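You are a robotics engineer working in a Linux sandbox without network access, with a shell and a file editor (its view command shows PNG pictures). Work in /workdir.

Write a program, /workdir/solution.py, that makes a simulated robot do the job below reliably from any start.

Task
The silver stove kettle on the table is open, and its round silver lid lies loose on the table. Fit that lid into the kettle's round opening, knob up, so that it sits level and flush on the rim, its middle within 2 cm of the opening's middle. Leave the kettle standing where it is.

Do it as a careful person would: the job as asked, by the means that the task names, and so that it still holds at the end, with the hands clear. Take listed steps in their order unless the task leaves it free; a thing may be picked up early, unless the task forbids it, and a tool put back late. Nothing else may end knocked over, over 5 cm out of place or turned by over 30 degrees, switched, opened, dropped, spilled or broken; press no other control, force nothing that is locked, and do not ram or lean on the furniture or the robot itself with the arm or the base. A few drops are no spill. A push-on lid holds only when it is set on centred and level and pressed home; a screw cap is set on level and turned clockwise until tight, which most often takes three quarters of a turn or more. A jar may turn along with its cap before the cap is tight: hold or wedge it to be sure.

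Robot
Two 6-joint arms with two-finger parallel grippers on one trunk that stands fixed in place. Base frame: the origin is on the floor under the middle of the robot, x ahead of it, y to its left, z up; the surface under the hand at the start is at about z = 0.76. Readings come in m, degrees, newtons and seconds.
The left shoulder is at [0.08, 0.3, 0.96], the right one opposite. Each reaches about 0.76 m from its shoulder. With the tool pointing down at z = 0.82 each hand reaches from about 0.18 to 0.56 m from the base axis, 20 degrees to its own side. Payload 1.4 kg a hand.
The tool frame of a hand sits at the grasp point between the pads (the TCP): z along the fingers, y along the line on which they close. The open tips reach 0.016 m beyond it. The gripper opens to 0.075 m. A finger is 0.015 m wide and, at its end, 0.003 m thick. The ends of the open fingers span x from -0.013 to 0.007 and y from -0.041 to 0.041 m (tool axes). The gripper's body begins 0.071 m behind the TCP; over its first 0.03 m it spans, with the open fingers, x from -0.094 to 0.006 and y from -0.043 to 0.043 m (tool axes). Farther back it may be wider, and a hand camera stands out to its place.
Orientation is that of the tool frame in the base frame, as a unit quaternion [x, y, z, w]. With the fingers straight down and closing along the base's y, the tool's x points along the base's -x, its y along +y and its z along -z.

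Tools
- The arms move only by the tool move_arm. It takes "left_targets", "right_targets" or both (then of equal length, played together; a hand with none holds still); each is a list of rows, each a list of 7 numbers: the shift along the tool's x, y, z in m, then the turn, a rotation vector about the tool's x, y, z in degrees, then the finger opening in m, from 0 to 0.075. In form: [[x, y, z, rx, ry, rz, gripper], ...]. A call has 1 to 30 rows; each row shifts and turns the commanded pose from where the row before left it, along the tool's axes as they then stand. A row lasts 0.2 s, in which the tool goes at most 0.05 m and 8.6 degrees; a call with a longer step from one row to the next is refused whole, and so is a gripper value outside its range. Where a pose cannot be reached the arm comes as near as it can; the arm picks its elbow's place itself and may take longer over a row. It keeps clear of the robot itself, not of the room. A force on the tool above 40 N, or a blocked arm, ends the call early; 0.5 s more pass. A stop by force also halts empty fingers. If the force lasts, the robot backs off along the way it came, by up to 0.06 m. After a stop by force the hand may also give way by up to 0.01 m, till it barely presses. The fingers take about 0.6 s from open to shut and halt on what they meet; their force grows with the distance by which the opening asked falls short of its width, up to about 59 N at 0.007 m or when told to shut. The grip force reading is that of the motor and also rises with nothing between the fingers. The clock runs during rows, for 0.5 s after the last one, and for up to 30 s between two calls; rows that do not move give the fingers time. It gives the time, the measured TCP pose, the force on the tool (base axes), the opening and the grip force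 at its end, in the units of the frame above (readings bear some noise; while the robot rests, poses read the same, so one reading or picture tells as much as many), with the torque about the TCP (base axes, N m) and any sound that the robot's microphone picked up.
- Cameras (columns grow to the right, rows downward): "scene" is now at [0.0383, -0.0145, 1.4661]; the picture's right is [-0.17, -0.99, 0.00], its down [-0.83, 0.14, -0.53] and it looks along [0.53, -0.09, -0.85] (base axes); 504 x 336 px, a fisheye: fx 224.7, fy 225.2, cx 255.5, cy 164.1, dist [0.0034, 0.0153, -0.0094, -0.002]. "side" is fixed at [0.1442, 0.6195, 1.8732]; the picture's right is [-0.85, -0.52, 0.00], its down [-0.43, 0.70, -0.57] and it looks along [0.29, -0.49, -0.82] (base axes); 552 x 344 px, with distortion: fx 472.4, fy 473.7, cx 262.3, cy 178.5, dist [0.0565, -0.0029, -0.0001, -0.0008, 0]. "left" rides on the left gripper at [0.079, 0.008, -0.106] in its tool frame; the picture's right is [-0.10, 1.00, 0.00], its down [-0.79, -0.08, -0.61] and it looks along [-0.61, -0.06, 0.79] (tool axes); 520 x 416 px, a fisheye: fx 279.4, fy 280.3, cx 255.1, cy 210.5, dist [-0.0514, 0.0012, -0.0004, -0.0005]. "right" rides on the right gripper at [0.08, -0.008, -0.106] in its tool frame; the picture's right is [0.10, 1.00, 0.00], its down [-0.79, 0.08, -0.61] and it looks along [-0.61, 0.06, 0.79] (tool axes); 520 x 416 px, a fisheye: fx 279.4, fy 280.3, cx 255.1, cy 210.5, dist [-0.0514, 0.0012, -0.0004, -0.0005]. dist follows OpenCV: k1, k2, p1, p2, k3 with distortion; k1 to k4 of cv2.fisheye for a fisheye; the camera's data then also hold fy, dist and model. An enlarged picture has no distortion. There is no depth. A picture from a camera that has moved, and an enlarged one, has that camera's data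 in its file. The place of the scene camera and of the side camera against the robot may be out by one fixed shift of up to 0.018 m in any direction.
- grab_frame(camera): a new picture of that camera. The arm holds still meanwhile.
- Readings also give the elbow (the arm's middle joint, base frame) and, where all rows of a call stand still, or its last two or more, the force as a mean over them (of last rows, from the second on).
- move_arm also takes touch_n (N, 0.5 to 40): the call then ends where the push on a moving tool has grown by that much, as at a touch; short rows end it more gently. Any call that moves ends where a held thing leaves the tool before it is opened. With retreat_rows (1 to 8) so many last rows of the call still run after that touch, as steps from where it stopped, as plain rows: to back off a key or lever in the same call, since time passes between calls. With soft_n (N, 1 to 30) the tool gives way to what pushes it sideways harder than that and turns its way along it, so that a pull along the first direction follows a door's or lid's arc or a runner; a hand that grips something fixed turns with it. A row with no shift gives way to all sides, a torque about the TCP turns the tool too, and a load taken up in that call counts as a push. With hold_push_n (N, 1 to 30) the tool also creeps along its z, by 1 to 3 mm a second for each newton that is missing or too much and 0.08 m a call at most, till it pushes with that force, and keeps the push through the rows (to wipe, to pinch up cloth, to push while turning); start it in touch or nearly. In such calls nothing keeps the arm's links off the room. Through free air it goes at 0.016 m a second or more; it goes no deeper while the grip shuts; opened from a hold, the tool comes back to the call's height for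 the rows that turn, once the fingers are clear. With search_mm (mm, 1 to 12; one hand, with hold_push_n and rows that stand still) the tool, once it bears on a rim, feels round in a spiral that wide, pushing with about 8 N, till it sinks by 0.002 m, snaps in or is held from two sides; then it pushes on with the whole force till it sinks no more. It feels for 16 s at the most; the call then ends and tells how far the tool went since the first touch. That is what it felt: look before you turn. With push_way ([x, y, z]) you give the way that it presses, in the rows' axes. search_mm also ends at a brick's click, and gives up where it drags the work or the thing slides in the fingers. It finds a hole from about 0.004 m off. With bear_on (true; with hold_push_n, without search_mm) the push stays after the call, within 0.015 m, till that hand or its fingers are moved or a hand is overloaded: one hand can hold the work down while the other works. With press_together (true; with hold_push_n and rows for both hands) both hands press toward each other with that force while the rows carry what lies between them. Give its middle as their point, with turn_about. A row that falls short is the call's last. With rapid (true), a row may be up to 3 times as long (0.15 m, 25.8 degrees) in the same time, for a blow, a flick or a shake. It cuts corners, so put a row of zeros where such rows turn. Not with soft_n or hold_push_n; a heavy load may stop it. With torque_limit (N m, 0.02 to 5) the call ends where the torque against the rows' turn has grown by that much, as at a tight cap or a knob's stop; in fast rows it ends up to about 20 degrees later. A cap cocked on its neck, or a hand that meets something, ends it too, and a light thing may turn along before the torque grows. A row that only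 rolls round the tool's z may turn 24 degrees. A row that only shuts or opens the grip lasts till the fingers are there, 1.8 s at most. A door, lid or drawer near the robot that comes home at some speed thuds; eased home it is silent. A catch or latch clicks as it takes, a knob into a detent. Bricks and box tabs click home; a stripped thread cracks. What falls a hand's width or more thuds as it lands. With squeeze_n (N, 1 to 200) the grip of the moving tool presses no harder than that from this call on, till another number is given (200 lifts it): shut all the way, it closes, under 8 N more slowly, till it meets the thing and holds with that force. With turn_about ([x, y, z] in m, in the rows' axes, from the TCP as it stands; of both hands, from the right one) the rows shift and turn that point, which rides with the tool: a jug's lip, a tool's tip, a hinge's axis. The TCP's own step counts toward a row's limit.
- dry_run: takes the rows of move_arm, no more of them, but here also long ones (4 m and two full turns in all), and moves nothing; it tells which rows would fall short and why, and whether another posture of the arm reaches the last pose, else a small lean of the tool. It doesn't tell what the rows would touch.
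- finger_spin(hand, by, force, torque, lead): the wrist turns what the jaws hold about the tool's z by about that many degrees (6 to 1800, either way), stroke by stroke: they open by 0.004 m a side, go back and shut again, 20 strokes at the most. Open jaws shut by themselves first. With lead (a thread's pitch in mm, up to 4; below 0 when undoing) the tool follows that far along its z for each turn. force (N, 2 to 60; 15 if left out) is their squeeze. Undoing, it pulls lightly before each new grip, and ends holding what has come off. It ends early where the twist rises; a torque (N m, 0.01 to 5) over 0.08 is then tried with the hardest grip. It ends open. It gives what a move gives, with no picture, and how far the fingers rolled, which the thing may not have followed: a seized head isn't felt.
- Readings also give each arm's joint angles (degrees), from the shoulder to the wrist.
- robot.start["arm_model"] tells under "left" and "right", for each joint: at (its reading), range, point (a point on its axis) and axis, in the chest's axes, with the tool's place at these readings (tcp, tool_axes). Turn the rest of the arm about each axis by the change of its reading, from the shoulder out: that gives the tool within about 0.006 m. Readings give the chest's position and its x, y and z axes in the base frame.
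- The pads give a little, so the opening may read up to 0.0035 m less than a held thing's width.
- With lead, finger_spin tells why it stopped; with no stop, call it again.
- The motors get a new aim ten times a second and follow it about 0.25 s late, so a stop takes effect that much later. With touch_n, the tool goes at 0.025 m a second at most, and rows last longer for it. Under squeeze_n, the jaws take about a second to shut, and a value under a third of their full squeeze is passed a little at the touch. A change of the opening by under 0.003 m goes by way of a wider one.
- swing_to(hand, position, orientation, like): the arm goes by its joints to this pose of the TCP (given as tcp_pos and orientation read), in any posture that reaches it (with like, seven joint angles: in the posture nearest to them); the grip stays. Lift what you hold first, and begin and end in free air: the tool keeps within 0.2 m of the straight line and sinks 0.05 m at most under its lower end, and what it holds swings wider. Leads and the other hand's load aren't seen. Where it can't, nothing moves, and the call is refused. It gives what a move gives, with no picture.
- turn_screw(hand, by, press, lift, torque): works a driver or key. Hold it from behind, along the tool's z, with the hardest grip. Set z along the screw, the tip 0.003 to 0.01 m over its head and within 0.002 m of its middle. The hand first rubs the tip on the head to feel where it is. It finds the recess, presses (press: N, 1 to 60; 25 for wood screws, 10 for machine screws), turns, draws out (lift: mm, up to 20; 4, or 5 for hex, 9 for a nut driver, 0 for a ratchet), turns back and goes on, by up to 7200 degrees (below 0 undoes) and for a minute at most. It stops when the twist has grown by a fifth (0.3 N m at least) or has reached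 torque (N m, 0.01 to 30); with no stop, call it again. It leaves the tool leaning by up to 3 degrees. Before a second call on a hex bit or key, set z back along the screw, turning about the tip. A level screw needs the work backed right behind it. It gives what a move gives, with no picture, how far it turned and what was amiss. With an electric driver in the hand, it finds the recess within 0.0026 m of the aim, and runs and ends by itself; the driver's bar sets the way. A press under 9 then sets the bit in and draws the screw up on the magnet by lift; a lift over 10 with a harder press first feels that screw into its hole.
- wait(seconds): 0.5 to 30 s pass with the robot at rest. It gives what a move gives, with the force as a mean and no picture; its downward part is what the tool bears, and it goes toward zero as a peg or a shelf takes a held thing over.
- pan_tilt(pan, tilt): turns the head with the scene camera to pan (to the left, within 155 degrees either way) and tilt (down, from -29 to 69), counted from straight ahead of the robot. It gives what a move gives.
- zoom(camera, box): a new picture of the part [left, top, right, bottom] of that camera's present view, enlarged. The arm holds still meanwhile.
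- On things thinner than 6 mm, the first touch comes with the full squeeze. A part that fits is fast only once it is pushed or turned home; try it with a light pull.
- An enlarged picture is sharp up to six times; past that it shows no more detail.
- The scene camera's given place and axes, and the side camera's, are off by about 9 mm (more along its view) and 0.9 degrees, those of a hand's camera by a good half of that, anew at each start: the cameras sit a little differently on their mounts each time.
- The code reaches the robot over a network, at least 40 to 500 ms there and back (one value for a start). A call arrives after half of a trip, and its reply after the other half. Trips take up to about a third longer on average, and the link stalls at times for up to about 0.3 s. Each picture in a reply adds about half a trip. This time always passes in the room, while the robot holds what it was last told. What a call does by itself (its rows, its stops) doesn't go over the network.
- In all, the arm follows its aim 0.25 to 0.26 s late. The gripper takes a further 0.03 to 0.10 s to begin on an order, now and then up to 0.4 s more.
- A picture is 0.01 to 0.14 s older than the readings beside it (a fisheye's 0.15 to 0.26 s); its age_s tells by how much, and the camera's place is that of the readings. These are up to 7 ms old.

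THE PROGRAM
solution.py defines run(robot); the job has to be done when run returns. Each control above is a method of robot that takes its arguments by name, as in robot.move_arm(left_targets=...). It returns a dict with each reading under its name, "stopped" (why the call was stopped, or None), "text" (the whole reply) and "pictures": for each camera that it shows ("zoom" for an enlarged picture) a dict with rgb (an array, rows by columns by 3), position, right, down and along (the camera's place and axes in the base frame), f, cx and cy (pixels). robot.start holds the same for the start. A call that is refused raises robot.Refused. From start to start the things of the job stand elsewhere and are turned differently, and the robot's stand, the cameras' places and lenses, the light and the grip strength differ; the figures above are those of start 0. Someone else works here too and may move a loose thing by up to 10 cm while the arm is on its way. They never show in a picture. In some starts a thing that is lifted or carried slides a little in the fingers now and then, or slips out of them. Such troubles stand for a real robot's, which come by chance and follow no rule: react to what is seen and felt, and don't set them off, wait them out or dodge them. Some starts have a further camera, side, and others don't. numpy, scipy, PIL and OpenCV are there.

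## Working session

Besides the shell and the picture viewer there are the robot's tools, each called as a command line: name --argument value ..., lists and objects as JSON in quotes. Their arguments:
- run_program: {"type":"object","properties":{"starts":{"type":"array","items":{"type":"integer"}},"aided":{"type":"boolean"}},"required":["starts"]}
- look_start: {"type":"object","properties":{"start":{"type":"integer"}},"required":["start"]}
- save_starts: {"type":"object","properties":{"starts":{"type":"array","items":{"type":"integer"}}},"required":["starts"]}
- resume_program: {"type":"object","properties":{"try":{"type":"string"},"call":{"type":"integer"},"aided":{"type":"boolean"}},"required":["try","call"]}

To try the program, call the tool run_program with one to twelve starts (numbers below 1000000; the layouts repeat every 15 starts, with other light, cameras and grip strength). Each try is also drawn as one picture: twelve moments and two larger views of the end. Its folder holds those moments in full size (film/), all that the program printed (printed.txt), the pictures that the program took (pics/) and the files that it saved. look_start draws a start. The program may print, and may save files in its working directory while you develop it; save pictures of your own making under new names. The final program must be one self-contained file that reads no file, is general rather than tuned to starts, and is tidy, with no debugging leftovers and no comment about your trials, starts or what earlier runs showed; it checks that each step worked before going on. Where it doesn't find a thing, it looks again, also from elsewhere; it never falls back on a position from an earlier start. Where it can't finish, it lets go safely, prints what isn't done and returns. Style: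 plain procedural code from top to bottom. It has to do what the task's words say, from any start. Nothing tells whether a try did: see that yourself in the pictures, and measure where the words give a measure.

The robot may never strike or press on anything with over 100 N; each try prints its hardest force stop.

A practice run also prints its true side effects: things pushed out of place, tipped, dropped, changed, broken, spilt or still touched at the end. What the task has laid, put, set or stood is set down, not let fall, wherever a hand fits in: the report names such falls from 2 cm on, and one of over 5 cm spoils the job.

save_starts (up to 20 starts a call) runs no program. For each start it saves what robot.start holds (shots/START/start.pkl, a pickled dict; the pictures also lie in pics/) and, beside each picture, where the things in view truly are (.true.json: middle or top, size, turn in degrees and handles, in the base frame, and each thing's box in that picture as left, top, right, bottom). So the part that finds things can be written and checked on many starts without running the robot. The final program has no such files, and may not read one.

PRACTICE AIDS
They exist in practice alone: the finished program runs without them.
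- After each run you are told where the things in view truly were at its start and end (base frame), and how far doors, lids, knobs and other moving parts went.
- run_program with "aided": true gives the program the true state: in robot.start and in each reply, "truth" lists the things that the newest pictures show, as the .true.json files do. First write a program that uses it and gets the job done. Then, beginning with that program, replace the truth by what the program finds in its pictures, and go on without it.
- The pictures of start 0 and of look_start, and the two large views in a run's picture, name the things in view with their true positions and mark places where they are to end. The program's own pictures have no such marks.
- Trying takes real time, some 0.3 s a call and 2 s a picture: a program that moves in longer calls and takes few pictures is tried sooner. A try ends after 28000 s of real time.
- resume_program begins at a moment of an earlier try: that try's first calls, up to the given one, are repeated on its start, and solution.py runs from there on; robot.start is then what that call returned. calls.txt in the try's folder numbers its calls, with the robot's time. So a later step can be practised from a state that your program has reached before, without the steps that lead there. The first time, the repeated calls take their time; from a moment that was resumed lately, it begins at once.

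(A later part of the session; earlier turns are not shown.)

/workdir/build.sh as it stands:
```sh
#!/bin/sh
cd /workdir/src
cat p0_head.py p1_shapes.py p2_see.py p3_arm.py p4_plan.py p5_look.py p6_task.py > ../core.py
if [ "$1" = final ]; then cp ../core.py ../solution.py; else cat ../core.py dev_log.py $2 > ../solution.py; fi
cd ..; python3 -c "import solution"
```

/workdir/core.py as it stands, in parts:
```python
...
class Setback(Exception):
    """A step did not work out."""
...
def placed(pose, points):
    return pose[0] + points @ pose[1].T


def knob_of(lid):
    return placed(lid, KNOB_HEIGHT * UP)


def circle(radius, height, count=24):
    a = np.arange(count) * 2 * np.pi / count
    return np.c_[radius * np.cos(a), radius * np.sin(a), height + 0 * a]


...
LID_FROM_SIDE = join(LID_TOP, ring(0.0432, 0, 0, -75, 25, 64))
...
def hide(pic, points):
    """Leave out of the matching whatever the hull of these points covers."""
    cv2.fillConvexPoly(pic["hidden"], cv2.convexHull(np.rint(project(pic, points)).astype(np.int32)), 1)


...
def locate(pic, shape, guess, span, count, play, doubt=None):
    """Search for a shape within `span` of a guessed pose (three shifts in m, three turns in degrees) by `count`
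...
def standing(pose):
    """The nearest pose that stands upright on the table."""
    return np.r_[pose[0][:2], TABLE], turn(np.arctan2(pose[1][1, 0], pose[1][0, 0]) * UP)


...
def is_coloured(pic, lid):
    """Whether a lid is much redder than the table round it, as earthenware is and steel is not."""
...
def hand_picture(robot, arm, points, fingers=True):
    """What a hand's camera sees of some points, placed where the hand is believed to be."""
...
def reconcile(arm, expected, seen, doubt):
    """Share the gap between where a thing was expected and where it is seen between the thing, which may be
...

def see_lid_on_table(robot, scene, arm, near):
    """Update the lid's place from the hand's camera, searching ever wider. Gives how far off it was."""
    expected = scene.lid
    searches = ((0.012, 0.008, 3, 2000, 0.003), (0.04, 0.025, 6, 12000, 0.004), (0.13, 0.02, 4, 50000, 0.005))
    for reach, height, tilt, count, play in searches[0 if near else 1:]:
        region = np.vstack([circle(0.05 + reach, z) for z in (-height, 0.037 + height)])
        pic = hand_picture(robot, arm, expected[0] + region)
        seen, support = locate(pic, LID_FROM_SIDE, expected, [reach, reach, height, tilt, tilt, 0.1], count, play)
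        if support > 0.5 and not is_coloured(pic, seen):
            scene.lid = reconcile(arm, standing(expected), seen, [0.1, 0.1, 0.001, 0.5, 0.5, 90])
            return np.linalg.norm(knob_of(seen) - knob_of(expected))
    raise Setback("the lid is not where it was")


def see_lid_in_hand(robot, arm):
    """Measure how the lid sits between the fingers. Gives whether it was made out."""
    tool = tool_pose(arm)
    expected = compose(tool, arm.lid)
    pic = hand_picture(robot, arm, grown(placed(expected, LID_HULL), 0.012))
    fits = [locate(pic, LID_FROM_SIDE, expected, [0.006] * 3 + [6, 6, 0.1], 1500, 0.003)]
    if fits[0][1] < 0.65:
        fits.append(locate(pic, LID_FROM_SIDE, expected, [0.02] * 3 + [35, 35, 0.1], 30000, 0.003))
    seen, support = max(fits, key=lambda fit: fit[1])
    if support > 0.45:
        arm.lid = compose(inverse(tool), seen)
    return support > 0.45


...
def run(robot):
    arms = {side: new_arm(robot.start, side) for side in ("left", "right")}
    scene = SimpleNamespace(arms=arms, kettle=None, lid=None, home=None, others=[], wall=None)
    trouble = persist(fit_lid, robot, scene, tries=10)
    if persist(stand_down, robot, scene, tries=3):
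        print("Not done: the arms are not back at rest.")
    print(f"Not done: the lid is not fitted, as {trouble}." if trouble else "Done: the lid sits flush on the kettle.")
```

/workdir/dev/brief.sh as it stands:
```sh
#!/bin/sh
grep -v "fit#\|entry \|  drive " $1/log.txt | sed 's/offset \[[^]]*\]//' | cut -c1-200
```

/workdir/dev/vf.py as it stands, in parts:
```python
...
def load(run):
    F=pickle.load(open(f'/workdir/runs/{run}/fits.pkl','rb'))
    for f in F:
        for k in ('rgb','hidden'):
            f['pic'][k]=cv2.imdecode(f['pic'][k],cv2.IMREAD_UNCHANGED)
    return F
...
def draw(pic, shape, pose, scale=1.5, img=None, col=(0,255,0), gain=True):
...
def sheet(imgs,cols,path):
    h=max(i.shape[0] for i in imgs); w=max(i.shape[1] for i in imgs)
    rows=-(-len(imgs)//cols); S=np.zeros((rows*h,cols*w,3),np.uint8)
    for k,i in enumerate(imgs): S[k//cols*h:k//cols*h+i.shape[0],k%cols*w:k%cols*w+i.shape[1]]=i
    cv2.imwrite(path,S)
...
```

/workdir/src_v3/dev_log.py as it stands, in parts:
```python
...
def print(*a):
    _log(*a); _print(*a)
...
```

```bash
cd /workdir && sh dev/brief.sh runs/048_start39
```

```text
  0.0 fit_lid call 0
 16.1 survey call 6
 17.4 take_lid call 12
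 28.6  grip (0.055,) 0.0555 0.1 None
 37.0  on table: moved 46 knob in tool [80.8  4.6 74.7]  None
 39.4  on table: moved 4 knob in tool [25.5 -0.1 83.7]  None
 42.4  on table: moved 3 knob in tool [-0.1 -1.  35.5]  None
 46.2  on table: moved 1 knob in tool [-0.6 -1.6  4.2]  None
 50.0  grip (0.0,) 0.0221 23.8 None
 52.5  in hand: knob [ 0.3 -0.   3.9] pitch 37.0 roll 0.1 w 0.0221
 52.5 approach_kettle call 26
 57.3 !! move_arm stopped in row 8 (left hand): the held thing left the tool; the commanded pose is now the measured one []
 57.3 Setback: the lid slipped out of the fingers.
 57.3 fit_lid call 27
 65.0 survey call 28
 66.1 take_lid call 33
 76.8  grip (0.055,) 0.0554 0.0 None
 84.0  on table: moved 6 knob in tool [27.   7.3 83. ]  None
 87.2  on table: moved 5 knob in tool [ 6.   1.7 30.7]  None
 89.6  on table: moved 1 knob in tool [-0.2  0.2  5.4]  None
 93.7  grip (0.0,) 0.0219 23.2 None
 95.9  in hand: knob [ 2.9 -0.   3.7] pitch 36.9 roll -0.2 w 0.0219
 95.9 approach_kettle call 43
104.4  in hand: knob [ 2.8 -0.   3.9] pitch 37.6 roll -0.1 w 0.0219
104.4  kettle:  knob believed [-127.8  -13.8  230.7]
108.0  kettle:  knob believed [-131.9    0.8  238.1]
108.0 carry_in call 48
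112.9  kettle:  knob believed [-57.5   3.3 178.2]
115.9  kettle:  knob believed [-23.8  -0.5 186.7]
115.9  in hand: knob [ 2.7 -0.   4.5] pitch 37.4 roll -0.6 w 0.0219
121.3  kettle:  knob believed [-21.5  -1.3 175.2]
121.3 seat_lid call 58
121.3 hinge_down call 58
125.7  grip (0.0, 2) 0.0226 6.3 None
127.8  kettle:  knob believed [-18.7   1.  167.8]
130.4  kettle:  knob believed [-14.6   1.6 169.2]
133.2  kettle:  knob believed [-15.7   0.6 165.7]
136.3  kettle:  knob believed [-12.6   1.3 163.4]
138.6  kettle:  knob believed [ -9.8   1.1 160.7]
141.2  kettle:  knob believed [ -9.5   0.9 160.4]
143.5  kettle:  knob believed [ -9.3   0.6 160.1]
146.4  kettle:  knob believed [ -9.1   0.2 159.7]
150.2  kettle:  knob believed [ -7.1   0.3 157.5]
153.0  kettle:  knob believed [ -6.4   0.  156.4]
156.9  kettle:  knob believed [ -5.1   0.  154.8]
160.5  kettle:  knob believed [ -3.3  -0.  153.9]
160.5 let_go call 84
163.8  grip (0.035, 2) 0.0347 0.1 None
171.7  kettle: 
171.7  on kettle: seat [ 0.9 -1.   4. ] tilt 4.9 flush False knob seen [ -0.4  -1.  155.4] true None
171.7 take_lid_off call 92
175.4  grip (0.035,) 0.0347 0.2 None
179.4  kettle: 
181.9  kettle: 
184.6  kettle: 
192.0  grip (0.0,) 0.0219 23.7 None
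204.3 put_down call 111
218.5  grip (0.0, 2) 0.0226 6.0 None
223.9 let_go call 116
226.8  grip (0.055, 2) 0.0547 0.0 None
230.4 Setback: the lid did not lie flush.
230.4 fit_lid call 120
239.4 survey call 122
240.5 take_lid call 127
250.2  grip (0.055,) 0.0547 0.1 None
257.8  on table: moved 6 knob in tool [35.2 -3.9 88.6]  None
261.1  on table: moved 1 knob in tool [ 6.3 -0.1 33.9]  None
264.9  on table: moved 1 knob in tool [-2.1  0.1  4.5]  None
268.7  grip (0.0,) 0.0221 23.0 None
270.9  in hand: knob [-1.4 -0.   4.4] pitch 37.8 roll -0.2 w 0.0221
270.9 approach_kettle call 138
279.7  in hand: knob [ 4.9 -0.1  9.5] pitch 38.6 roll -1.6 w 0.0219
279.7  kettle:  knob believed [-122.    -5.8  229.2]
283.2  kettle:  knob believed [-133.7   -1.6  242.3]
283.2 carry_in call 143
289.7  kettle:  knob believed [-55.7   3.6 176.9]
292.9  kettle:  knob believed [-24.5  -2.6 185.8]
292.9  in hand: knob [ 4.9 -0.2  9.9] pitch 38.4 roll -1.9 w 0.0219
298.3  kettle:  knob believed [-21.8  -3.5 176.4]
305.5  kettle:  knob believed [-23.1  -0.7 176.5]
305.5 seat_lid call 160
305.5 hinge_down call 160
309.4  grip (0.0, 2) 0.0224 5.5 None
311.3  kettle:  knob believed [-19.1   0.9 168.4]
313.6  kettle:  knob believed [-15.6   1.6 166.3]
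315.8  kettle:  knob believed [-13.1   0.2 163.2]
318.1  kettle:  knob believed [-10.5   0.8 161.7]
320.9  kettle:  knob believed [-10.3   0.5 161.4]
323.2  kettle:  knob believed [ -9.2   0.1 160.4]
326.0  kettle:  knob believed [ -9.   -0.5 159.9]
329.1  kettle:  knob believed [ -7.4  -0.4 158.7]
331.9  kettle:  knob believed [ -7.3  -0.8 158.4]
334.8  kettle:  knob believed [ -7.1  -0.9 158. ]
338.2  kettle:  knob believed [ -6.4  -1.4 157. ]
342.1  kettle:  knob believed [ -4.1  -0.8 155.5]
345.3  kettle:  knob believed [ -3.5  -0.8 154.8]
349.1  kettle:  knob believed [ -3.2  -0.8 154.5]
349.1 let_go call 190
353.1  grip (0.035, 2) 0.0353 0.0 None
361.0  kettle: 
361.0  on kettle: seat [-0.3 -0.6  0.8] tilt 0.8 flush True knob seen [  0.2  -0.7 152.3] true None
366.0 Done: the lid sits flush on the kettle.
```

View /workdir/runs/048_start38/film.png

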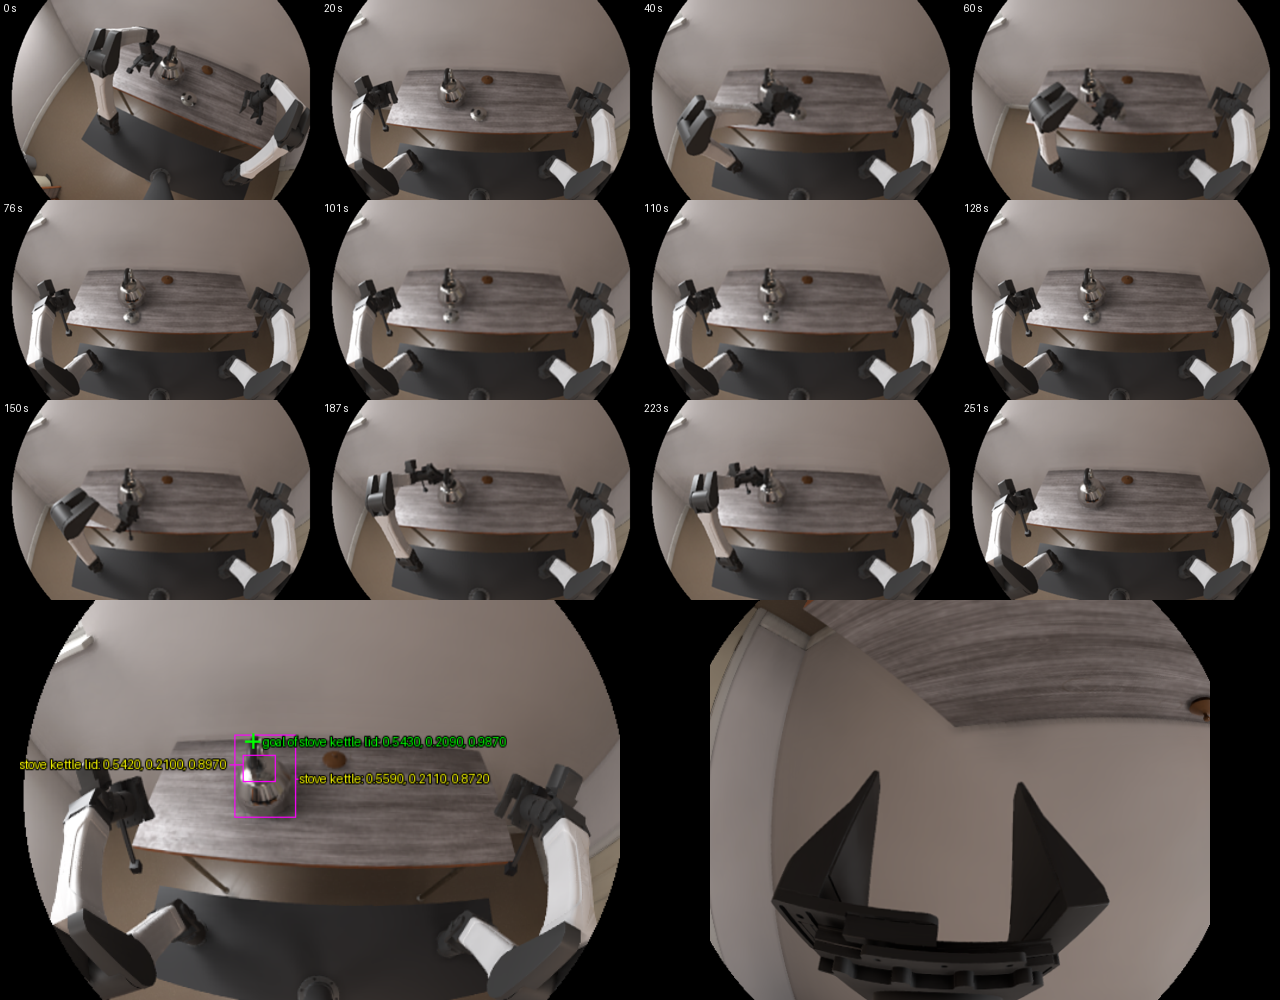

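```bash
cd /workdir && cat dev/vf.py && python3 dev/vf.py 2 1 runs/048_start38:18,19,34,36 2>&1 | tail -3
```

```text
import sys, pickle, numpy as np, cv2
sys.path.insert(0,'/workdir')
import core as C
np.set_printoptions(linewidth=200, suppress=True, precision=1)
def load(run):
    F=pickle.load(open(f'/workdir/runs/{run}/fits.pkl','rb'))
    for f in F:
        for k in ('rgb','hidden'):
            f['pic'][k]=cv2.imdecode(f['pic'][k],cv2.IMREAD_UNCHANGED)
    return F
def shape_of(f): return getattr(C,f['shape']) if f['shape']!='fingers' else C.finger_shape(0.075)
def draw(pic, shape, pose, scale=1.5, img=None, col=(0,255,0), gain=True):
    if img is None:
        img=pic['rgb'][...,::-1].astype(np.float32)
        if gain: img=255*(img/255)**0.75
        img[pic['hidden']>0]=img[pic['hidden']>0]*[1,0.85,1]
        img=cv2.resize(img.astype(np.uint8),None,fx=scale,fy=scale,interpolation=cv2.INTER_CUBIC)
    if shape is not None:
        _,_,px,way,w=C.outline(pic,shape,*pose)
        for p in px[w>0]:
            cv2.circle(img,tuple(np.rint(((p+0.5)*scale-0.5)*4).astype(int).tolist()),4,col,-1,cv2.LINE_AA,2)
    return img
def sheet(imgs,cols,path):
    h=max(i.shape[0] for i in imgs); w=max(i.shape[1] for i in imgs)
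    rows=-(-len(imgs)//cols); S=np.zeros((rows*h,cols*w,3),np.uint8)
    for k,i in enumerate(imgs): S[k//cols*h:k//cols*h+i.shape[0],k%cols*w:k%cols*w+i.shape[1]]=i
    cv2.imwrite(path,S)
if __name__=='__main__':
    imgs=[]; cache={}
    for a in sys.argv[3:]:
        run,ids=a.split(':')
        F=cache.setdefault(run,load(run))
        for i in ids.split(','):
            f=F[int(i)]; im=draw(f['pic'],shape_of(f),f['pose'],float(sys.argv[2]))
            cv2.putText(im,f"{run}#{i} {f['support']:.2f}",(5,15),0,0.5,(0,0,255),1); imgs.append(im)
    sheet(imgs,int(sys.argv[1]),'/workdir/v/f.png')
    F=pickle.load(open(f'/workdir/runs/{run}/fits.pkl','rb'))
                  ~~~~^^^^^^^^^^^^^^^^^^^^^^^^^^^^^^^^^^^^^^
FileNotFoundError: [Errno 2] No such file or directory: '/workdir/runs/runs/048_start38/fits.pkl'
```

```bash
cd /workdir && python3 dev/vf.py 2 1.2 048_start38:18,19,34,36 2>&1 | tail -3
python3 - <<'E'
import glob,re,collections
import numpy as np
for pat in ('043','048'):
  S=collections.defaultdict(list)
  for d in sorted(glob.glob(f'/workdir/runs/{pat}_*')):
    L=open(d+'/log.txt').read().split('\n')
    step=''
    for i,l in enumerate(L):
        m=re.match(r'\s*[\d.]+ (\w+) call',l)
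        if m: step=m.group(1); k=0
        m=re.search(r'fit#(\d+) call \d+ (\w+) ([\d.]+)',l)
        if m:
            key=(step,m.group(2)) if step!='carry_in' else (step,m.group(2),min(k,1))
            k+=1
            S[key].append((float(m.group(3)),d[-2:]+'#'+m.group(1)))
  print(pat)
  for k,v in S.items():
    v.sort(); print('  ',k,len(v),'med',v[len(v)//2][0],v[:5])
E
```

```text
043
   ('survey', 'KETTLE_FROM_ABOVE') 36 med 0.65 [(0.47, '23#0'), (0.49, '28#0'), (0.51, '26#0'), (0.56, '23#1'), (0.56, '24#0')]
   ('survey', 'LID_FROM_ABOVE') 24 med 0.88 [(0.66, '25#3'), (0.69, '28#3'), (0.71, '22#3'), (0.79, '28#4'), (0.8, '23#3')]
   ('survey', 'SMALL_LID') 12 med 0.55 [(0.49, '25#5'), (0.51, '20#5'), (0.51, '23#5'), (0.51, '27#5'), (0.54, '21#5')]
   ('survey', 'fingers') 12 med 0.89 [(0.85, '26#6'), (0.86, '22#6'), (0.86, '24#6'), (0.88, '28#6'), (0.89, '20#6')]
   ('take_lid', 'LID_FROM_SIDE') 52 med 0.72 [(0.59, '26#9'), (0.61, '28#9'), (0.64, '23#7'), (0.64, '23#8'), (0.66, '28#8')]
   ('approach_kettle', 'LID_FROM_SIDE') 12 med 0.82 [(0.71, '28#12'), (0.74, '25#11'), (0.74, '31#11'), (0.78, '23#11'), (0.78, '26#12')]
   ('approach_kettle', 'OPEN_KETTLE') 24 med 0.82 [(0.68, '30#13'), (0.69, '26#14'), (0.72, '29#13'), (0.72, '30#14'), (0.73, '28#14')]
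   ('carry_in', 'HANDLE', 0) 12 med 0.81 [(0.64, '25#14'), (0.7, '30#15'), (0.72, '22#14'), (0.72, '31#14'), (0.76, '23#14')]
   ('carry_in', 'HANDLE', 1) 41 med 0.83 [(0.67, '22#15'), (0.67, '22#17'), (0.7, '22#18'), (0.75, '30#18'), (0.76, '29#17')]
   ('carry_in', 'LID_FROM_SIDE', 1) 12 med 0.8 [(0.75, '23#16'), (0.76, '26#18'), (0.76, '31#16'), (0.77, '28#17'), (0.79, '27#16')]
   ('hinge_down', 'HANDLE') 151 med 0.79 [(0.66, '22#22'), (0.67, '22#21'), (0.67, '22#24'), (0.67, '24#30'), (0.68, '22#19')]
   ('let_go', 'HANDLE') 12 med 0.89 [(0.75, '28#34'), (0.82, '25#35'), (0.83, '23#32'), (0.83, '26#35'), (0.84, '30#29')]
   ('let_go', 'LID_TOP') 24 med 0.77 [(0.62, '28#35'), (0.64, '28#36'), (0.69, '23#33'), (0.71, '23#34'), (0.73, '26#37')]
048
   ('survey', 'KETTLE_FROM_ABOVE') 51 med 0.59 [(0.44, '38#20'), (0.44, '38#28'), (0.45, '38#0'), (0.45, '38#12'), (0.45, '43#0')]
   ('survey', 'LID_FROM_ABOVE') 34 med 0.89 [(0.67, '38#15'), (0.67, '38#23'), (0.67, '38#31'), (0.7, '43#3'), (0.71, '40#3')]
   ('survey', 'SMALL_LID') 17 med 0.57 [(0.36, '40#5'), (0.45, '39#5'), (0.46, '39#17'), (0.46, '39#52'), (0.48, '42#5')]
   ('survey', 'fingers') 12 med 0.9 [(0.84, '37#6'), (0.85, '35#6'), (0.86, '36#6'), (0.88, '38#6'), (0.89, '40#6')]
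   ('take_lid', 'LID_FROM_SIDE') 67 med 0.73 [(0.44, '38#19'), (0.44, '38#27'), (0.49, '38#18'), (0.5, '38#26'), (0.51, '38#34')]
   ('approach_kettle', 'LID_FROM_SIDE') 13 med 0.79 [(0.73, '39#57'), (0.73, '43#11'), (0.77, '39#22'), (0.78, '35#11'), (0.78, '37#11')]
   ('approach_kettle', 'OPEN_KETTLE') 26 med 0.81 [(0.72, '39#58'), (0.73, '41#13'), (0.74, '35#13'), (0.74, '37#12'), (0.74, '37#13')]
   ('carry_in', 'HANDLE', 0) 13 med 0.83 [(0.78, '32#14'), (0.78, '35#14'), (0.78, '37#14'), (0.8, '40#14'), (0.81, '42#14')]
   ('carry_in', 'HANDLE', 1) 36 med 0.87 [(0.7, '37#18'), (0.72, '37#17'), (0.73, '37#19'), (0.77, '37#15'), (0.79, '35#17')]
   ('carry_in', 'LID_FROM_SIDE', 1) 13 med 0.78 [(0.73, '43#16'), (0.74, '37#16'), (0.74, '39#62'), (0.76, '42#16'), (0.77, '35#16')]
   ('hinge_down', 'HANDLE') 174 med 0.81 [(0.46, '37#28'), (0.46, '37#29'), (0.6, '37#27'), (0.66, '37#25'), (0.66, '37#26')]
   ('let_go', 'HANDLE') 13 med 0.89 [(0.78, '43#35'), (0.81, '37#30'), (0.83, '40#34'), (0.87, '35#32'), (0.87, '41#30')]
   ('let_go', 'LID_TOP') 26 med 0.76 [(0.53, '39#42'), (0.68, '43#36'), (0.7, '43#37'), (0.73, '41#32'), (0.74, '35#33')]
   ('take_lid_off', 'HANDLE') 3 med 0.88 [(0.8, '39#46'), (0.88, '39#45'), (0.93, '39#44')]
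```

View /workdir/v/f.png

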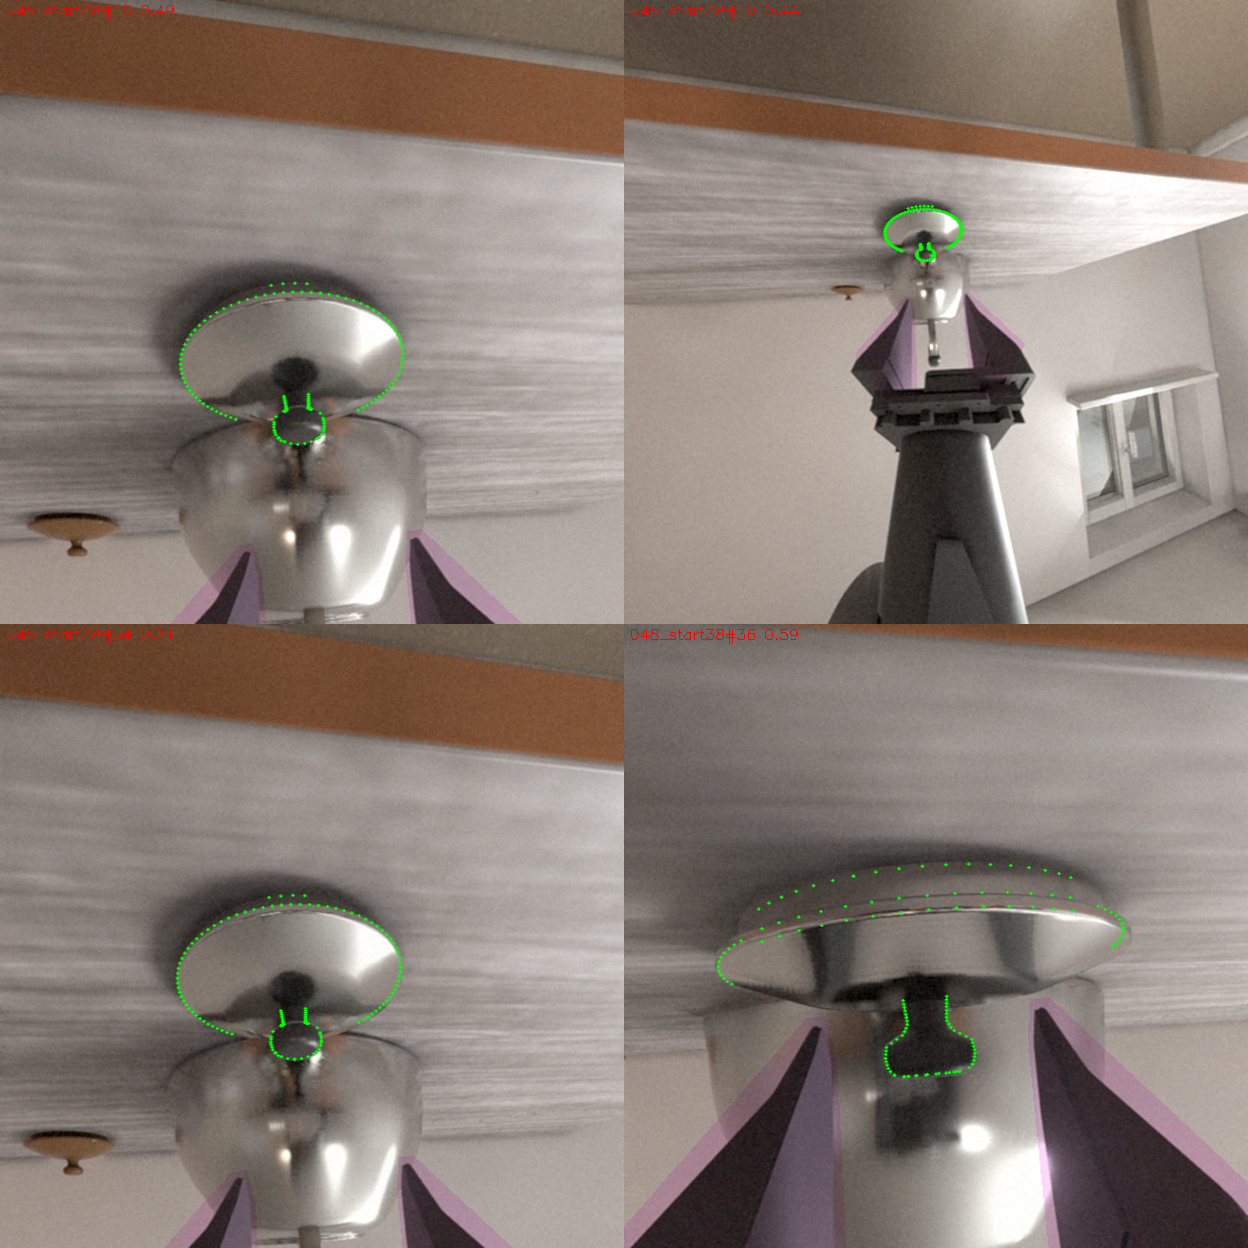

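```bash
cd /workdir && cat > dev/c17.py <<'E'
import sys, glob, os
sys.path.insert(0,'/workdir/dev')
from vf import *
from multiprocessing import Pool
def job(run):
    F=load(run); out=[]
    for i,f in enumerate(F):
        if f['shape']=='LID_FROM_SIDE' and f['span'][0] in (0.04,0.13):
            pic=dict(f['pic']); pic['hidden']=pic['hidden'].copy()
            C.hide(pic,C.placed(f['pose'],C.LID_HULL))
            pose,s=C.locate(pic,C.LID_FROM_SIDE,f['guess'],[0.13,0.13,0.02,4,4,0.1],50000,0.005)
            out.append((round(float(s),2),bool(C.is_coloured(pic,pose)),run[-2:],i,round(float(f['support']),2)))
    return out
runs=[os.path.basename(d) for d in sorted(glob.glob('/workdir/runs/04[38]_*'))]
with Pool(4) as p: R=sum(p.map(job,runs),[])
R.sort(reverse=True); print(len(R)); print(R[:20])
E
nproc; python3 dev/c17.py; grep -n "fit#2[3-9]\|fit#30" -A1 runs/048_start37/log.txt | sed 's/offset \[[^]]*\]//' | cut -c1-170; python3 dev/vf.py 2 1.2 048_start37:20,27,28,29
```

```text
2
36
[(0.68, False, '38', 27, 0.44), (0.65, False, '38', 19, 0.44), (0.57, False, '38', 18, 0.49), (0.54, False, '38', 34, 0.51), (0.5, False, '38', 26, 0.5), (0.45, False, '39', 53, 0.74), (0.42, False, '39', 18, 0.72), (0.38, True, '30', 8, 0.76), (0.36, True, '36', 7, 0.7), (0.36, True, '32', 7, 0.74), (0.35, True, '26', 8, 0.71), (0.33, True, '29', 7, 0.68), (0.3, False, '39', 8, 0.79), (0.3, False, '34', 7, 0.72), (0.28, True, '35', 7, 0.77), (0.28, True, '28', 8, 0.66), (0.28, True, '21', 7, 0.74), (0.28, True, '20', 7, 0.74), (0.27, False, '23', 7, 0.64), (0.26, True, '28', 7, 0.68)]
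89:109.0    fit#23 call 60 HANDLE 0.68 [0.  0.5 0.2] [-0.  0. -0.]
90-109.0  kettle:  knob believed [-11.5   0.8 161.2]
--
92:111.4    fit#24 call 62 HANDLE 0.67 [-0.2 -0.5  0.1] [-0.  0. -0.]
93-111.4  kettle:  knob believed [ -9.7   2.  159.9]
--
95:113.8    fit#25 call 64 HANDLE 0.66 [-0.3 -0.2 -0. ] [-0.  0. -0.]
96-113.8  kettle:  knob believed [-10.2   1.3 158. ]
--
98:116.9    fit#26 call 66 HANDLE 0.66 [-0.2 -0.  -0.1] [-0.  0. -0.]
99-116.9  kettle:  knob believed [ -7.8   1.9 158.3]
--
101:119.3    fit#27 call 68 HANDLE 0.60 [-0.4 -0.   0.1] [-0.  0. -0.]
102-119.3  kettle:  knob believed [ -8.7   1.  156. ]
--
104:122.3    fit#28 call 70 HANDLE 0.46 [-0.1  0.1  0. ] [-0.  0. -0.]
105-122.3  kettle:  knob believed [ -6.    2.  152.8]
106:122.3    fit#29 call 71 HANDLE 0.46 [-0.5  0.2  0. ] [-0.   0.1 -0. ]
107-122.3  kettle:  knob believed [ -6.    2.  152.8]
--
115:135.1    fit#30 call 79 HANDLE 0.81 [10.4 11.1  1. ] [ 0.5 -0.2  0.1]
116-135.1  kettle: 
```

View /workdir/v/f.png

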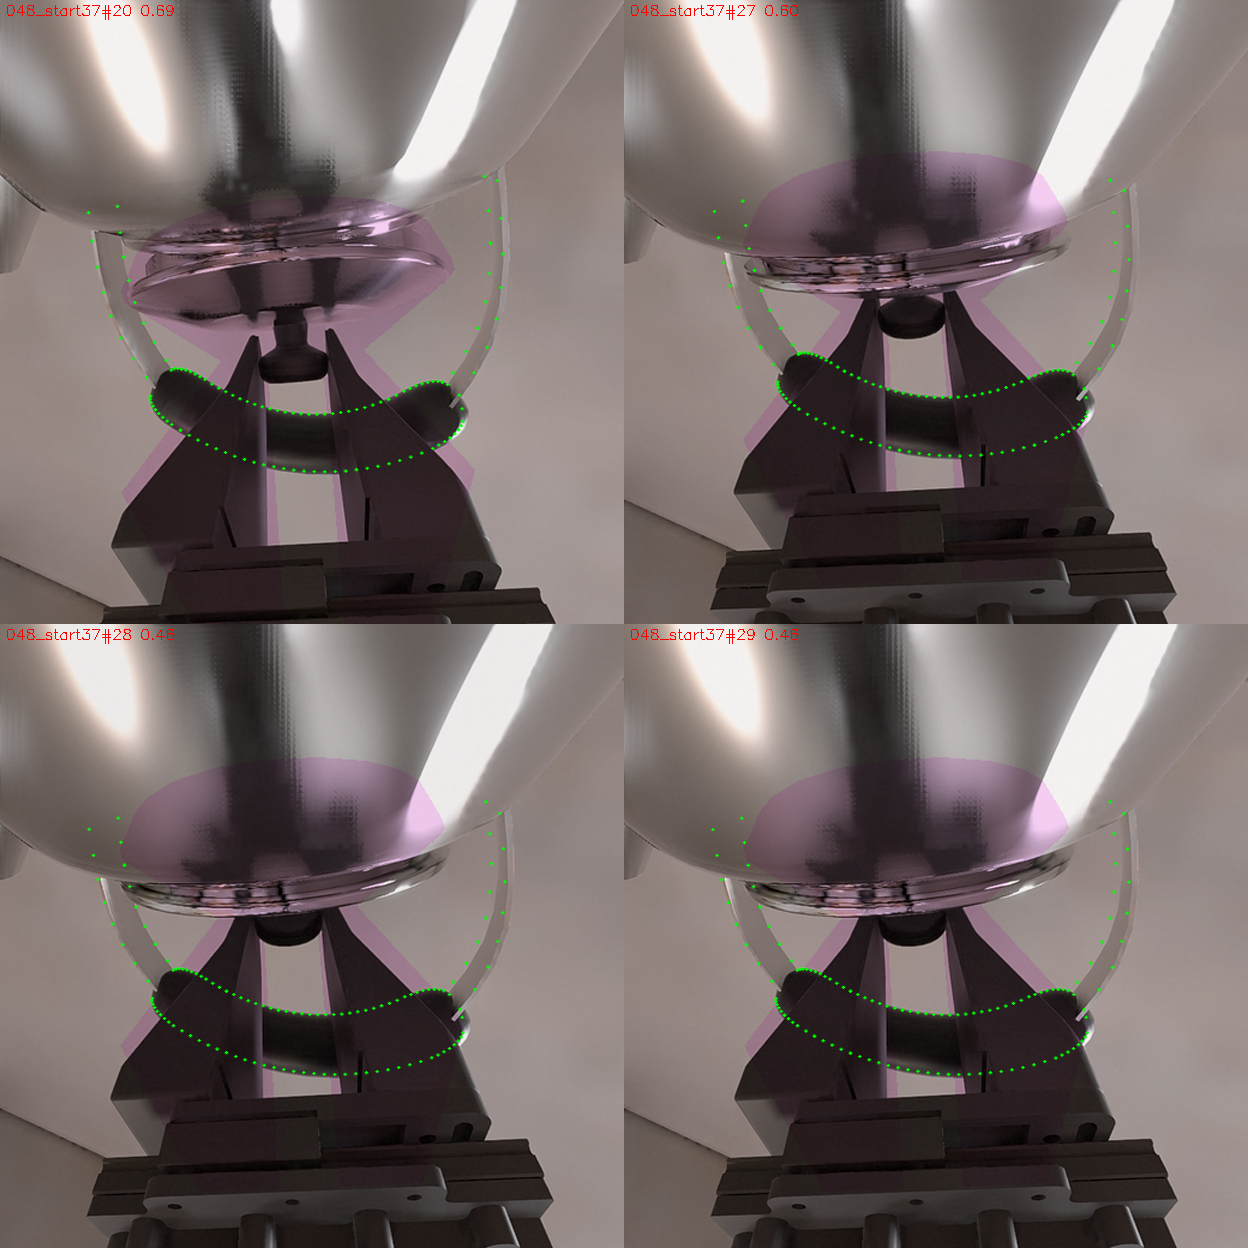

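```bash
cd /workdir && cat > dev/c18.py <<'E'
import sys
sys.path.insert(0,'/workdir/dev')
from vf import *
imgs=[]
for run,i in (('048_start38',27),('048_start38',18),('048_start39',53),('048_start39',18)):
    f=load(run)[i]
    pic=dict(f['pic']); pic['hidden']=pic['hidden'].copy()
    C.hide(pic,C.placed(f['pose'],C.LID_HULL))
    pose,s=C.locate(pic,C.LID_FROM_SIDE,f['guess'],[0.13,0.13,0.02,4,4,0.1],50000,0.005)
    print(s,1000*(pose[0]-f['pose'][0]))
    imgs.append(draw(pic,C.LID_FROM_SIDE,pose,1.0))
sheet(imgs,2,'/workdir/v/f.png')
E
python3 dev/c18.py
```

```text
0.6778317461623419 [-14.9  -7.8   0.4]
0.5655951709732672 [-6.9 -8.8 -6.1]
0.4538753776986114 [-6.4  8.7  2.3]
0.4244201224423285 [-8.   7.9  4.1]
```

View /workdir/v/f.png

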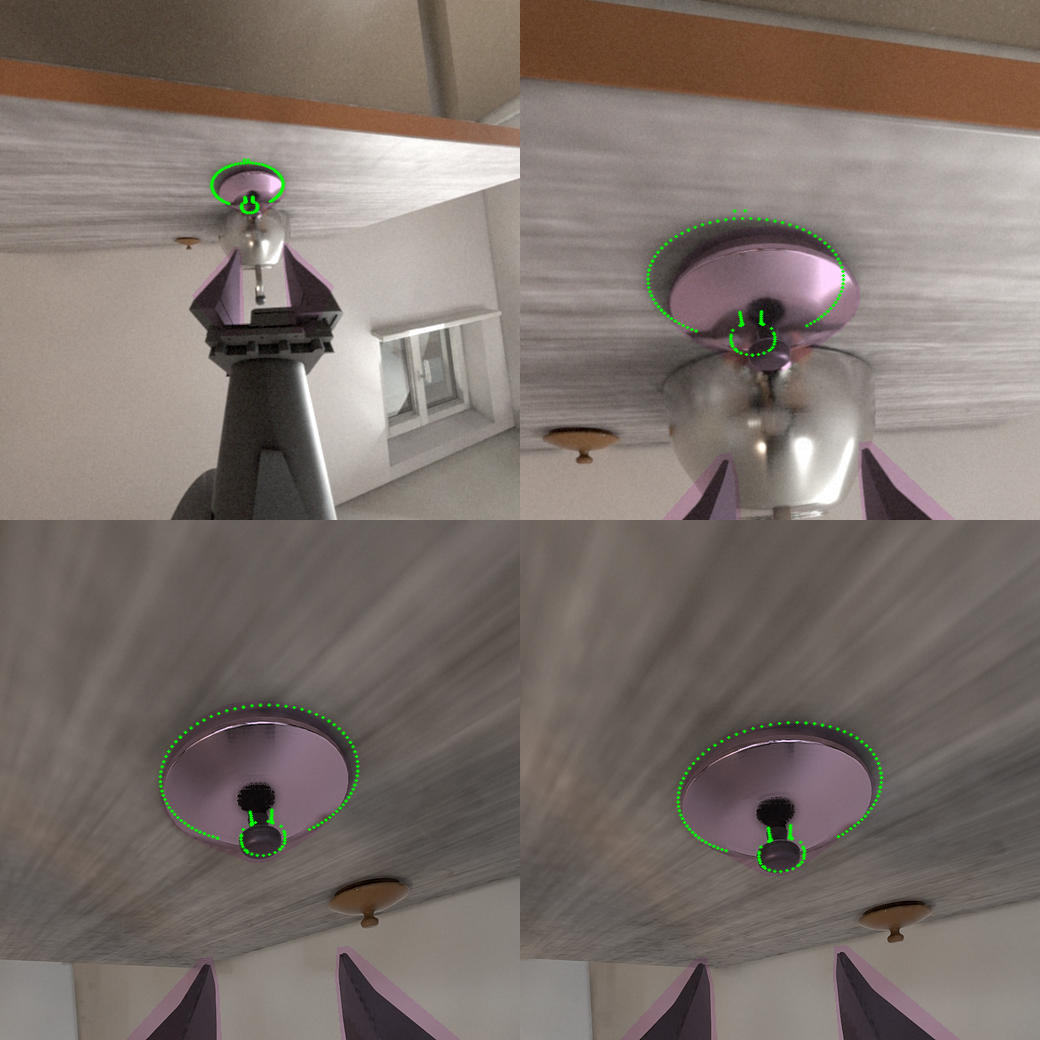

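```bash
cd /workdir && cp -r src src_v4 && python3 - <<'E'
p='src/p5_look.py'; s=open(p).read()
old=s[s.index('def see_lid_on_table'):s.index('def see_lid_in_hand')]
new='''def see_lid_on_table(robot, scene, arm, near):
    """Update the lid's place from the hand's camera, searching ever wider. Gives how far off it was."""
    expected, seen, best = scene.lid, None, 0.4
    searches = ((0.012, 0.008, 3, 2000, 0.003), (0.04, 0.025, 6, 12000, 0.004), (0.13, 0.02, 4, 50000, 0.005))
    for reach, height, tilt, count, play in searches[0 if near else 1:]:
        region = np.vstack([circle(0.05 + reach, z) for z in (-height, 0.037 + height)])
        pic = hand_picture(robot, arm, expected[0] + region)
        lid, support = locate(pic, LID_FROM_SIDE, expected, [reach, reach, height, tilt, tilt, 0.1], count, play)
        if support > best and not is_coloured(pic, lid):
            seen, best = lid, support
        if best > 0.5:
            break
    if seen is None:
        raise Setback("the lid is not where it was")
    scene.lid = reconcile(arm, standing(expected), seen, [0.1, 0.1, 0.001, 0.5, 0.5, 90])
    return np.linalg.norm(knob_of(seen) - knob_of(expected))


'''
open(p,'w').write(s.replace(old,new))
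E
./build.sh && awk 'length>120' core.py
```

```text
(no output)
```

run_program --starts '[44,45,46,47,48,49,50,51,52,53,54,55]'

```text
start 44: the program ran to its end; ended at 160 s after 91 calls; force stops 0; side effects: none; picture: runs/049_start44/film.png
truly, at the start (base frame, m): stove kettle lid middle [0.444, -0.003, 0.778], turned 142.0 degrees; stove kettle middle [0.605, 0.189, 0.872], turned 175.0 degrees; teapot lid middle [0.64, -0.1, 0.78], turned 90.0 degrees
truly, at the end (base frame, m): stove kettle lid middle [0.588, 0.19, 0.897], turned 175.0 degrees; stove kettle middle [0.604, 0.189, 0.872], turned 175.0 degrees
Done: the lid sits flush on the kettle.

start 45: the program ran to its end; ended at 175 s after 84 calls; force stops 0; side effects: none; picture: runs/049_start45/film.png
truly, at the start (base frame, m): stove kettle lid middle [0.558, -0.102, 0.778], turned -11.0 degrees; stove kettle middle [0.62, 0.188, 0.872], turned -9.0 degrees; teapot lid middle [0.74, -0.091, 0.78], turned 90.0 degrees
truly, at the end (base frame, m): stove kettle lid middle [0.636, 0.186, 0.897], turned -49.0 degrees; stove kettle middle [0.619, 0.188, 0.872], turned -9.0 degrees
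Done: the lid sits flush on the kettle.

start 46: the program ran to its end; ended at 124 s after 75 calls; force stops 0; side effects: none; picture: runs/049_start46/film.png
truly, at the start (base frame, m): stove kettle lid middle [0.399, -0.033, 0.778], turned 42.0 degrees; stove kettle middle [0.53, 0.203, 0.872], turned -32.0 degrees; teapot lid middle [0.64, -0.077, 0.78], turned 90.0 degrees
truly, at the end (base frame, m): stove kettle lid middle [0.544, 0.193, 0.897], turned 55.0 degrees; stove kettle middle [0.53, 0.203, 0.872], turned -32.0 degrees
Done: the lid sits flush on the kettle.

start 47: the program ran to its end; ended at 137 s after 85 calls; force stops 0; side effects: none; picture: runs/049_start47/film.png
truly, at the start (base frame, m): stove kettle lid middle [0.423, -0.201, 0.778], turned 3.0 degrees; stove kettle middle [0.588, 0.092, 0.872], turned -82.0 degrees; teapot lid middle [0.589, -0.24, 0.78], turned 90.0 degrees
truly, at the end (base frame, m): stove kettle lid middle [0.589, 0.076, 0.897], turned -25.0 degrees; stove kettle middle [0.588, 0.092, 0.872], turned -82.0 degrees; teapot lid middle [0.589, -0.24, 0.78], turned 90.0 degrees
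Done: the lid sits flush on the kettle.

start 48: the program ran to its end; ended at 121 s after 75 calls; force stops 0; side effects: none; picture: runs/049_start48/film.png
truly, at the start (base frame, m): stove kettle lid middle [0.426, -0.263, 0.778], turned 33.0 degrees; stove kettle middle [0.516, -0.02, 0.872], turned 99.0 degrees; teapot lid middle [0.669, -0.24, 0.78], turned 90.0 degrees
truly, at the end (base frame, m): stove kettle lid middle [0.512, -0.003, 0.897], turned 67.0 degrees; stove kettle middle [0.516, -0.02, 0.872], turned 99.0 degrees
Done: the lid sits flush on the kettle.

start 49: the program ran to its end; ended at 145 s after 83 calls; force stops 0; side effects: none; picture: runs/049_start49/film.png
truly, at the start (base frame, m): stove kettle lid middle [0.42, -0.054, 0.778], turned 175.0 degrees; stove kettle middle [0.511, 0.164, 0.872], turned 167.0 degrees; teapot lid middle [0.594, -0.19, 0.78], turned 90.0 degrees
truly, at the end (base frame, m): stove kettle lid middle [0.495, 0.167, 0.897], turned -142.0 degrees; stove kettle middle [0.511, 0.164, 0.872], turned 167.0 degrees; teapot lid middle [0.594, -0.19, 0.78], turned 90.0 degrees
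Done: the lid sits flush on the kettle.

start 50: the program ran to its end; ended at 147 s after 74 calls; force stops 0; side effects: none; picture: runs/049_start50/film.png
truly, at the start (base frame, m): stove kettle lid middle [0.464, -0.192, 0.778], turned -101.0 degrees; stove kettle middle [0.483, 0.089, 0.872], turned -110.0 degrees; teapot lid middle [0.721, -0.19, 0.78], turned 90.0 degrees
truly, at the end (base frame, m): stove kettle lid middle [0.476, 0.073, 0.897], turned -74.0 degrees; stove kettle middle [0.483, 0.089, 0.872], turned -110.0 degrees
Done: the lid sits flush on the kettle.

start 51: the program ran to its end; ended at 691 s after 289 calls; force stops 0; side effects: stove kettle lid was dropped, not set down; picture: runs/049_start51/film.png
truly, at the start (base frame, m): stove kettle lid middle [0.589, -0.074, 0.778], turned 168.0 degrees; stove kettle middle [0.503, 0.262, 0.872], turned 108.0 degrees; teapot lid middle [0.74, -0.031, 0.78], turned 90.0 degrees
truly, at the end (base frame, m): stove kettle lid middle [0.432, 0.09, 0.78], turned -94.0 degrees; stove kettle middle [0.503, 0.262, 0.872], turned 108.0 degrees
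Setback: the lid slipped out of the fingers.
Setback: the lid is seen neither on the table nor on the kettle.
Setback: the lid is seen neither on the table nor on the kettle.
Setback: the lid is seen neither on the table nor on the kettle.
Setback: the lid is seen neither on the table nor on the kettle.
Setback: the lid is seen neither on the table nor on the kettle.
Setback: the lid is seen neither on the table nor on the kettle.
Setback: the lid is seen neither on the table nor on the kettle.
Setback: the lid is seen neither on the table nor on the kettle.
Setback: the lid is seen neither on the table nor on the kettle.
Not done: the lid is not fitted, as the lid is seen neither on the table nor on the kettle.

start 52: the program ran to its end; ended at 147 s after 85 calls; force stops 0; side effects: none; picture: runs/049_start52/film.png
truly, at the start (base frame, m): stove kettle lid middle [0.462, 0.064, 0.778], turned -87.0 degrees; stove kettle middle [0.46, 0.28, 0.872], turned 81.0 degrees
truly, at the end (base frame, m): stove kettle lid middle [0.462, 0.296, 0.897], turned -158.0 degrees; stove kettle middle [0.46, 0.28, 0.872], turned 81.0 degrees
Done: the lid sits flush on the kettle.

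start 53: the program ran to its end; ended at 126 s after 69 calls; force stops 0; side effects: none; picture: runs/049_start53/film.png
truly, at the start (base frame, m): stove kettle lid middle [0.415, 0.027, 0.778], turned -87.0 degrees; stove kettle middle [0.559, 0.211, 0.872], turned -173.0 degrees; teapot lid middle [0.69, -0.021, 0.78], turned 90.0 degrees
truly, at the end (base frame, m): stove kettle lid middle [0.542, 0.209, 0.897], turned -124.0 degrees; stove kettle middle [0.559, 0.211, 0.872], turned -173.0 degrees
Done: the lid sits flush on the kettle.

start 54: the program ran to its end; ended at 138 s after 73 calls; force stops 0; side effects: none; picture: runs/049_start54/film.png
truly, at the start (base frame, m): stove kettle lid middle [0.503, -0.072, 0.778], turned 41.0 degrees; stove kettle middle [0.527, 0.219, 0.872], turned 65.0 degrees; teapot lid middle [0.74, -0.107, 0.78], turned 90.0 degrees
truly, at the end (base frame, m): stove kettle lid middle [0.533, 0.235, 0.897], turned 55.0 degrees; stove kettle middle [0.527, 0.219, 0.872], turned 65.0 degrees
Done: the lid sits flush on the kettle.

start 55: the program ran to its end; ended at 172 s after 94 calls; force stops 0; side effects: none; picture: runs/049_start55/film.png
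truly, at the start (base frame, m): stove kettle lid middle [0.442, -0.105, 0.778], turned 11.0 degrees; stove kettle middle [0.454, 0.176, 0.872], turned 86.0 degrees; teapot lid middle [0.697, -0.14, 0.78], turned 90.0 degrees
truly, at the end (base frame, m): stove kettle lid middle [0.454, 0.193, 0.897], turned -28.0 degrees; stove kettle middle [0.454, 0.177, 0.872], turned 86.0 degrees
Done: the lid sits flush on the kettle.
```

```bash
cd /workdir && sh dev/brief.sh runs/049_start51 | head -40; ls runs/049_start51 runs/049_start51/film; head -40 runs/049_start51/calls.txt | cut -c1-150
```

```text
  0.0 fit_lid call 0
 18.3 survey call 6
 20.1 take_lid call 12
 34.0  grip (0.055,) 0.055 0.1 None
 43.7  on table: moved 30 knob in tool [65.8 -4.8 73.9]  None
 48.0  on table: moved 2 knob in tool [ 2.7 -1.2 36.8]  None
 53.0  on table: moved 2 knob in tool [-2.5  0.7  4.6]  None
 57.8  grip (0.0,) 0.0218 22.1 None
 60.6  in hand: knob [ 5.7 -0.4  9.3] pitch 39.6 roll -1.9 w 0.0216
 60.6 approach_kettle call 24
 66.6 !! move_arm stopped in row 18 (left hand): the held thing left the tool; the commanded pose is now the measured one []
 66.6 Setback: the lid slipped out of the fingers.
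 66.6 fit_lid call 25
 72.9 survey call 26
116.3 approach_kettle call 49
130.2  kettle: 
133.4  kettle: 
133.4  kettle: 
133.4 Setback: the lid is seen neither on the table nor on the kettle.
133.4 fit_lid call 54
140.4 survey call 55
182.5 approach_kettle call 77
195.3  kettle: 
200.1  kettle: 
200.1  kettle: 
200.1 Setback: the lid is seen neither on the table nor on the kettle.
200.1 fit_lid call 83
207.1 survey call 84
249.7 approach_kettle call 107
263.5  kettle: 
266.7  kettle: 
266.7  kettle: 
266.7 Setback: the lid is seen neither on the table nor on the kettle.
266.7 fit_lid call 112
273.5 survey call 113
316.4 approach_kettle call 137
330.2  kettle: 
333.5  kettle: 
333.5  kettle: 
333.5 Setback: the lid is seen neither on the table nor on the kettle.
runs/049_start51:
calls.txt
film
film.png
fits.pkl
log.txt
pics
printed.txt
solution.py
states.pkl

runs/049_start51/film:
00_0s.png
01_53s.png
02_98s.png
03_151s.png
04_209s.png
05_287s.png
06_384s.png
07_432s.png
08_487s.png
09_554s.png
10_625s.png
11_691s.png
1 2.4 s move_arm
2 4.8 s move_arm
3 9.5 s move_arm
4 12.0 s move_arm
5 14.5 s move_arm
6 18.3 s move_arm
7 20.1 s pan_tilt
8 20.4 s grab_frame
9 21.0 s zoom
10 25.4 s zoom
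11 28.2 s zoom
12 30.5 s zoom
13 34.0 s move_arm
14 42.3 s move_arm
15 43.7 s move_arm
16 44.0 s zoom
17 48.0 s move_arm
18 48.4 s zoom
19 51.4 s move_arm
20 53.0 s move_arm
21 53.4 s zoom
22 57.8 s move_arm
23 60.6 s move_arm
24 60.9 s zoom
25 66.6 s move_arm
26 72.9 s move_arm
27 74.3 s pan_tilt
28 74.6 s grab_frame
29 75.2 s zoom
30 79.6 s zoom
31 84.3 s zoom
32 86.5 s pan_tilt
33 86.9 s grab_frame
34 87.5 s zoom
35 91.6 s zoom
36 97.6 s pan_tilt
37 97.9 s grab_frame
38 98.5 s zoom
39 102.5 s zoom
40 105.5 s pan_tilt
```

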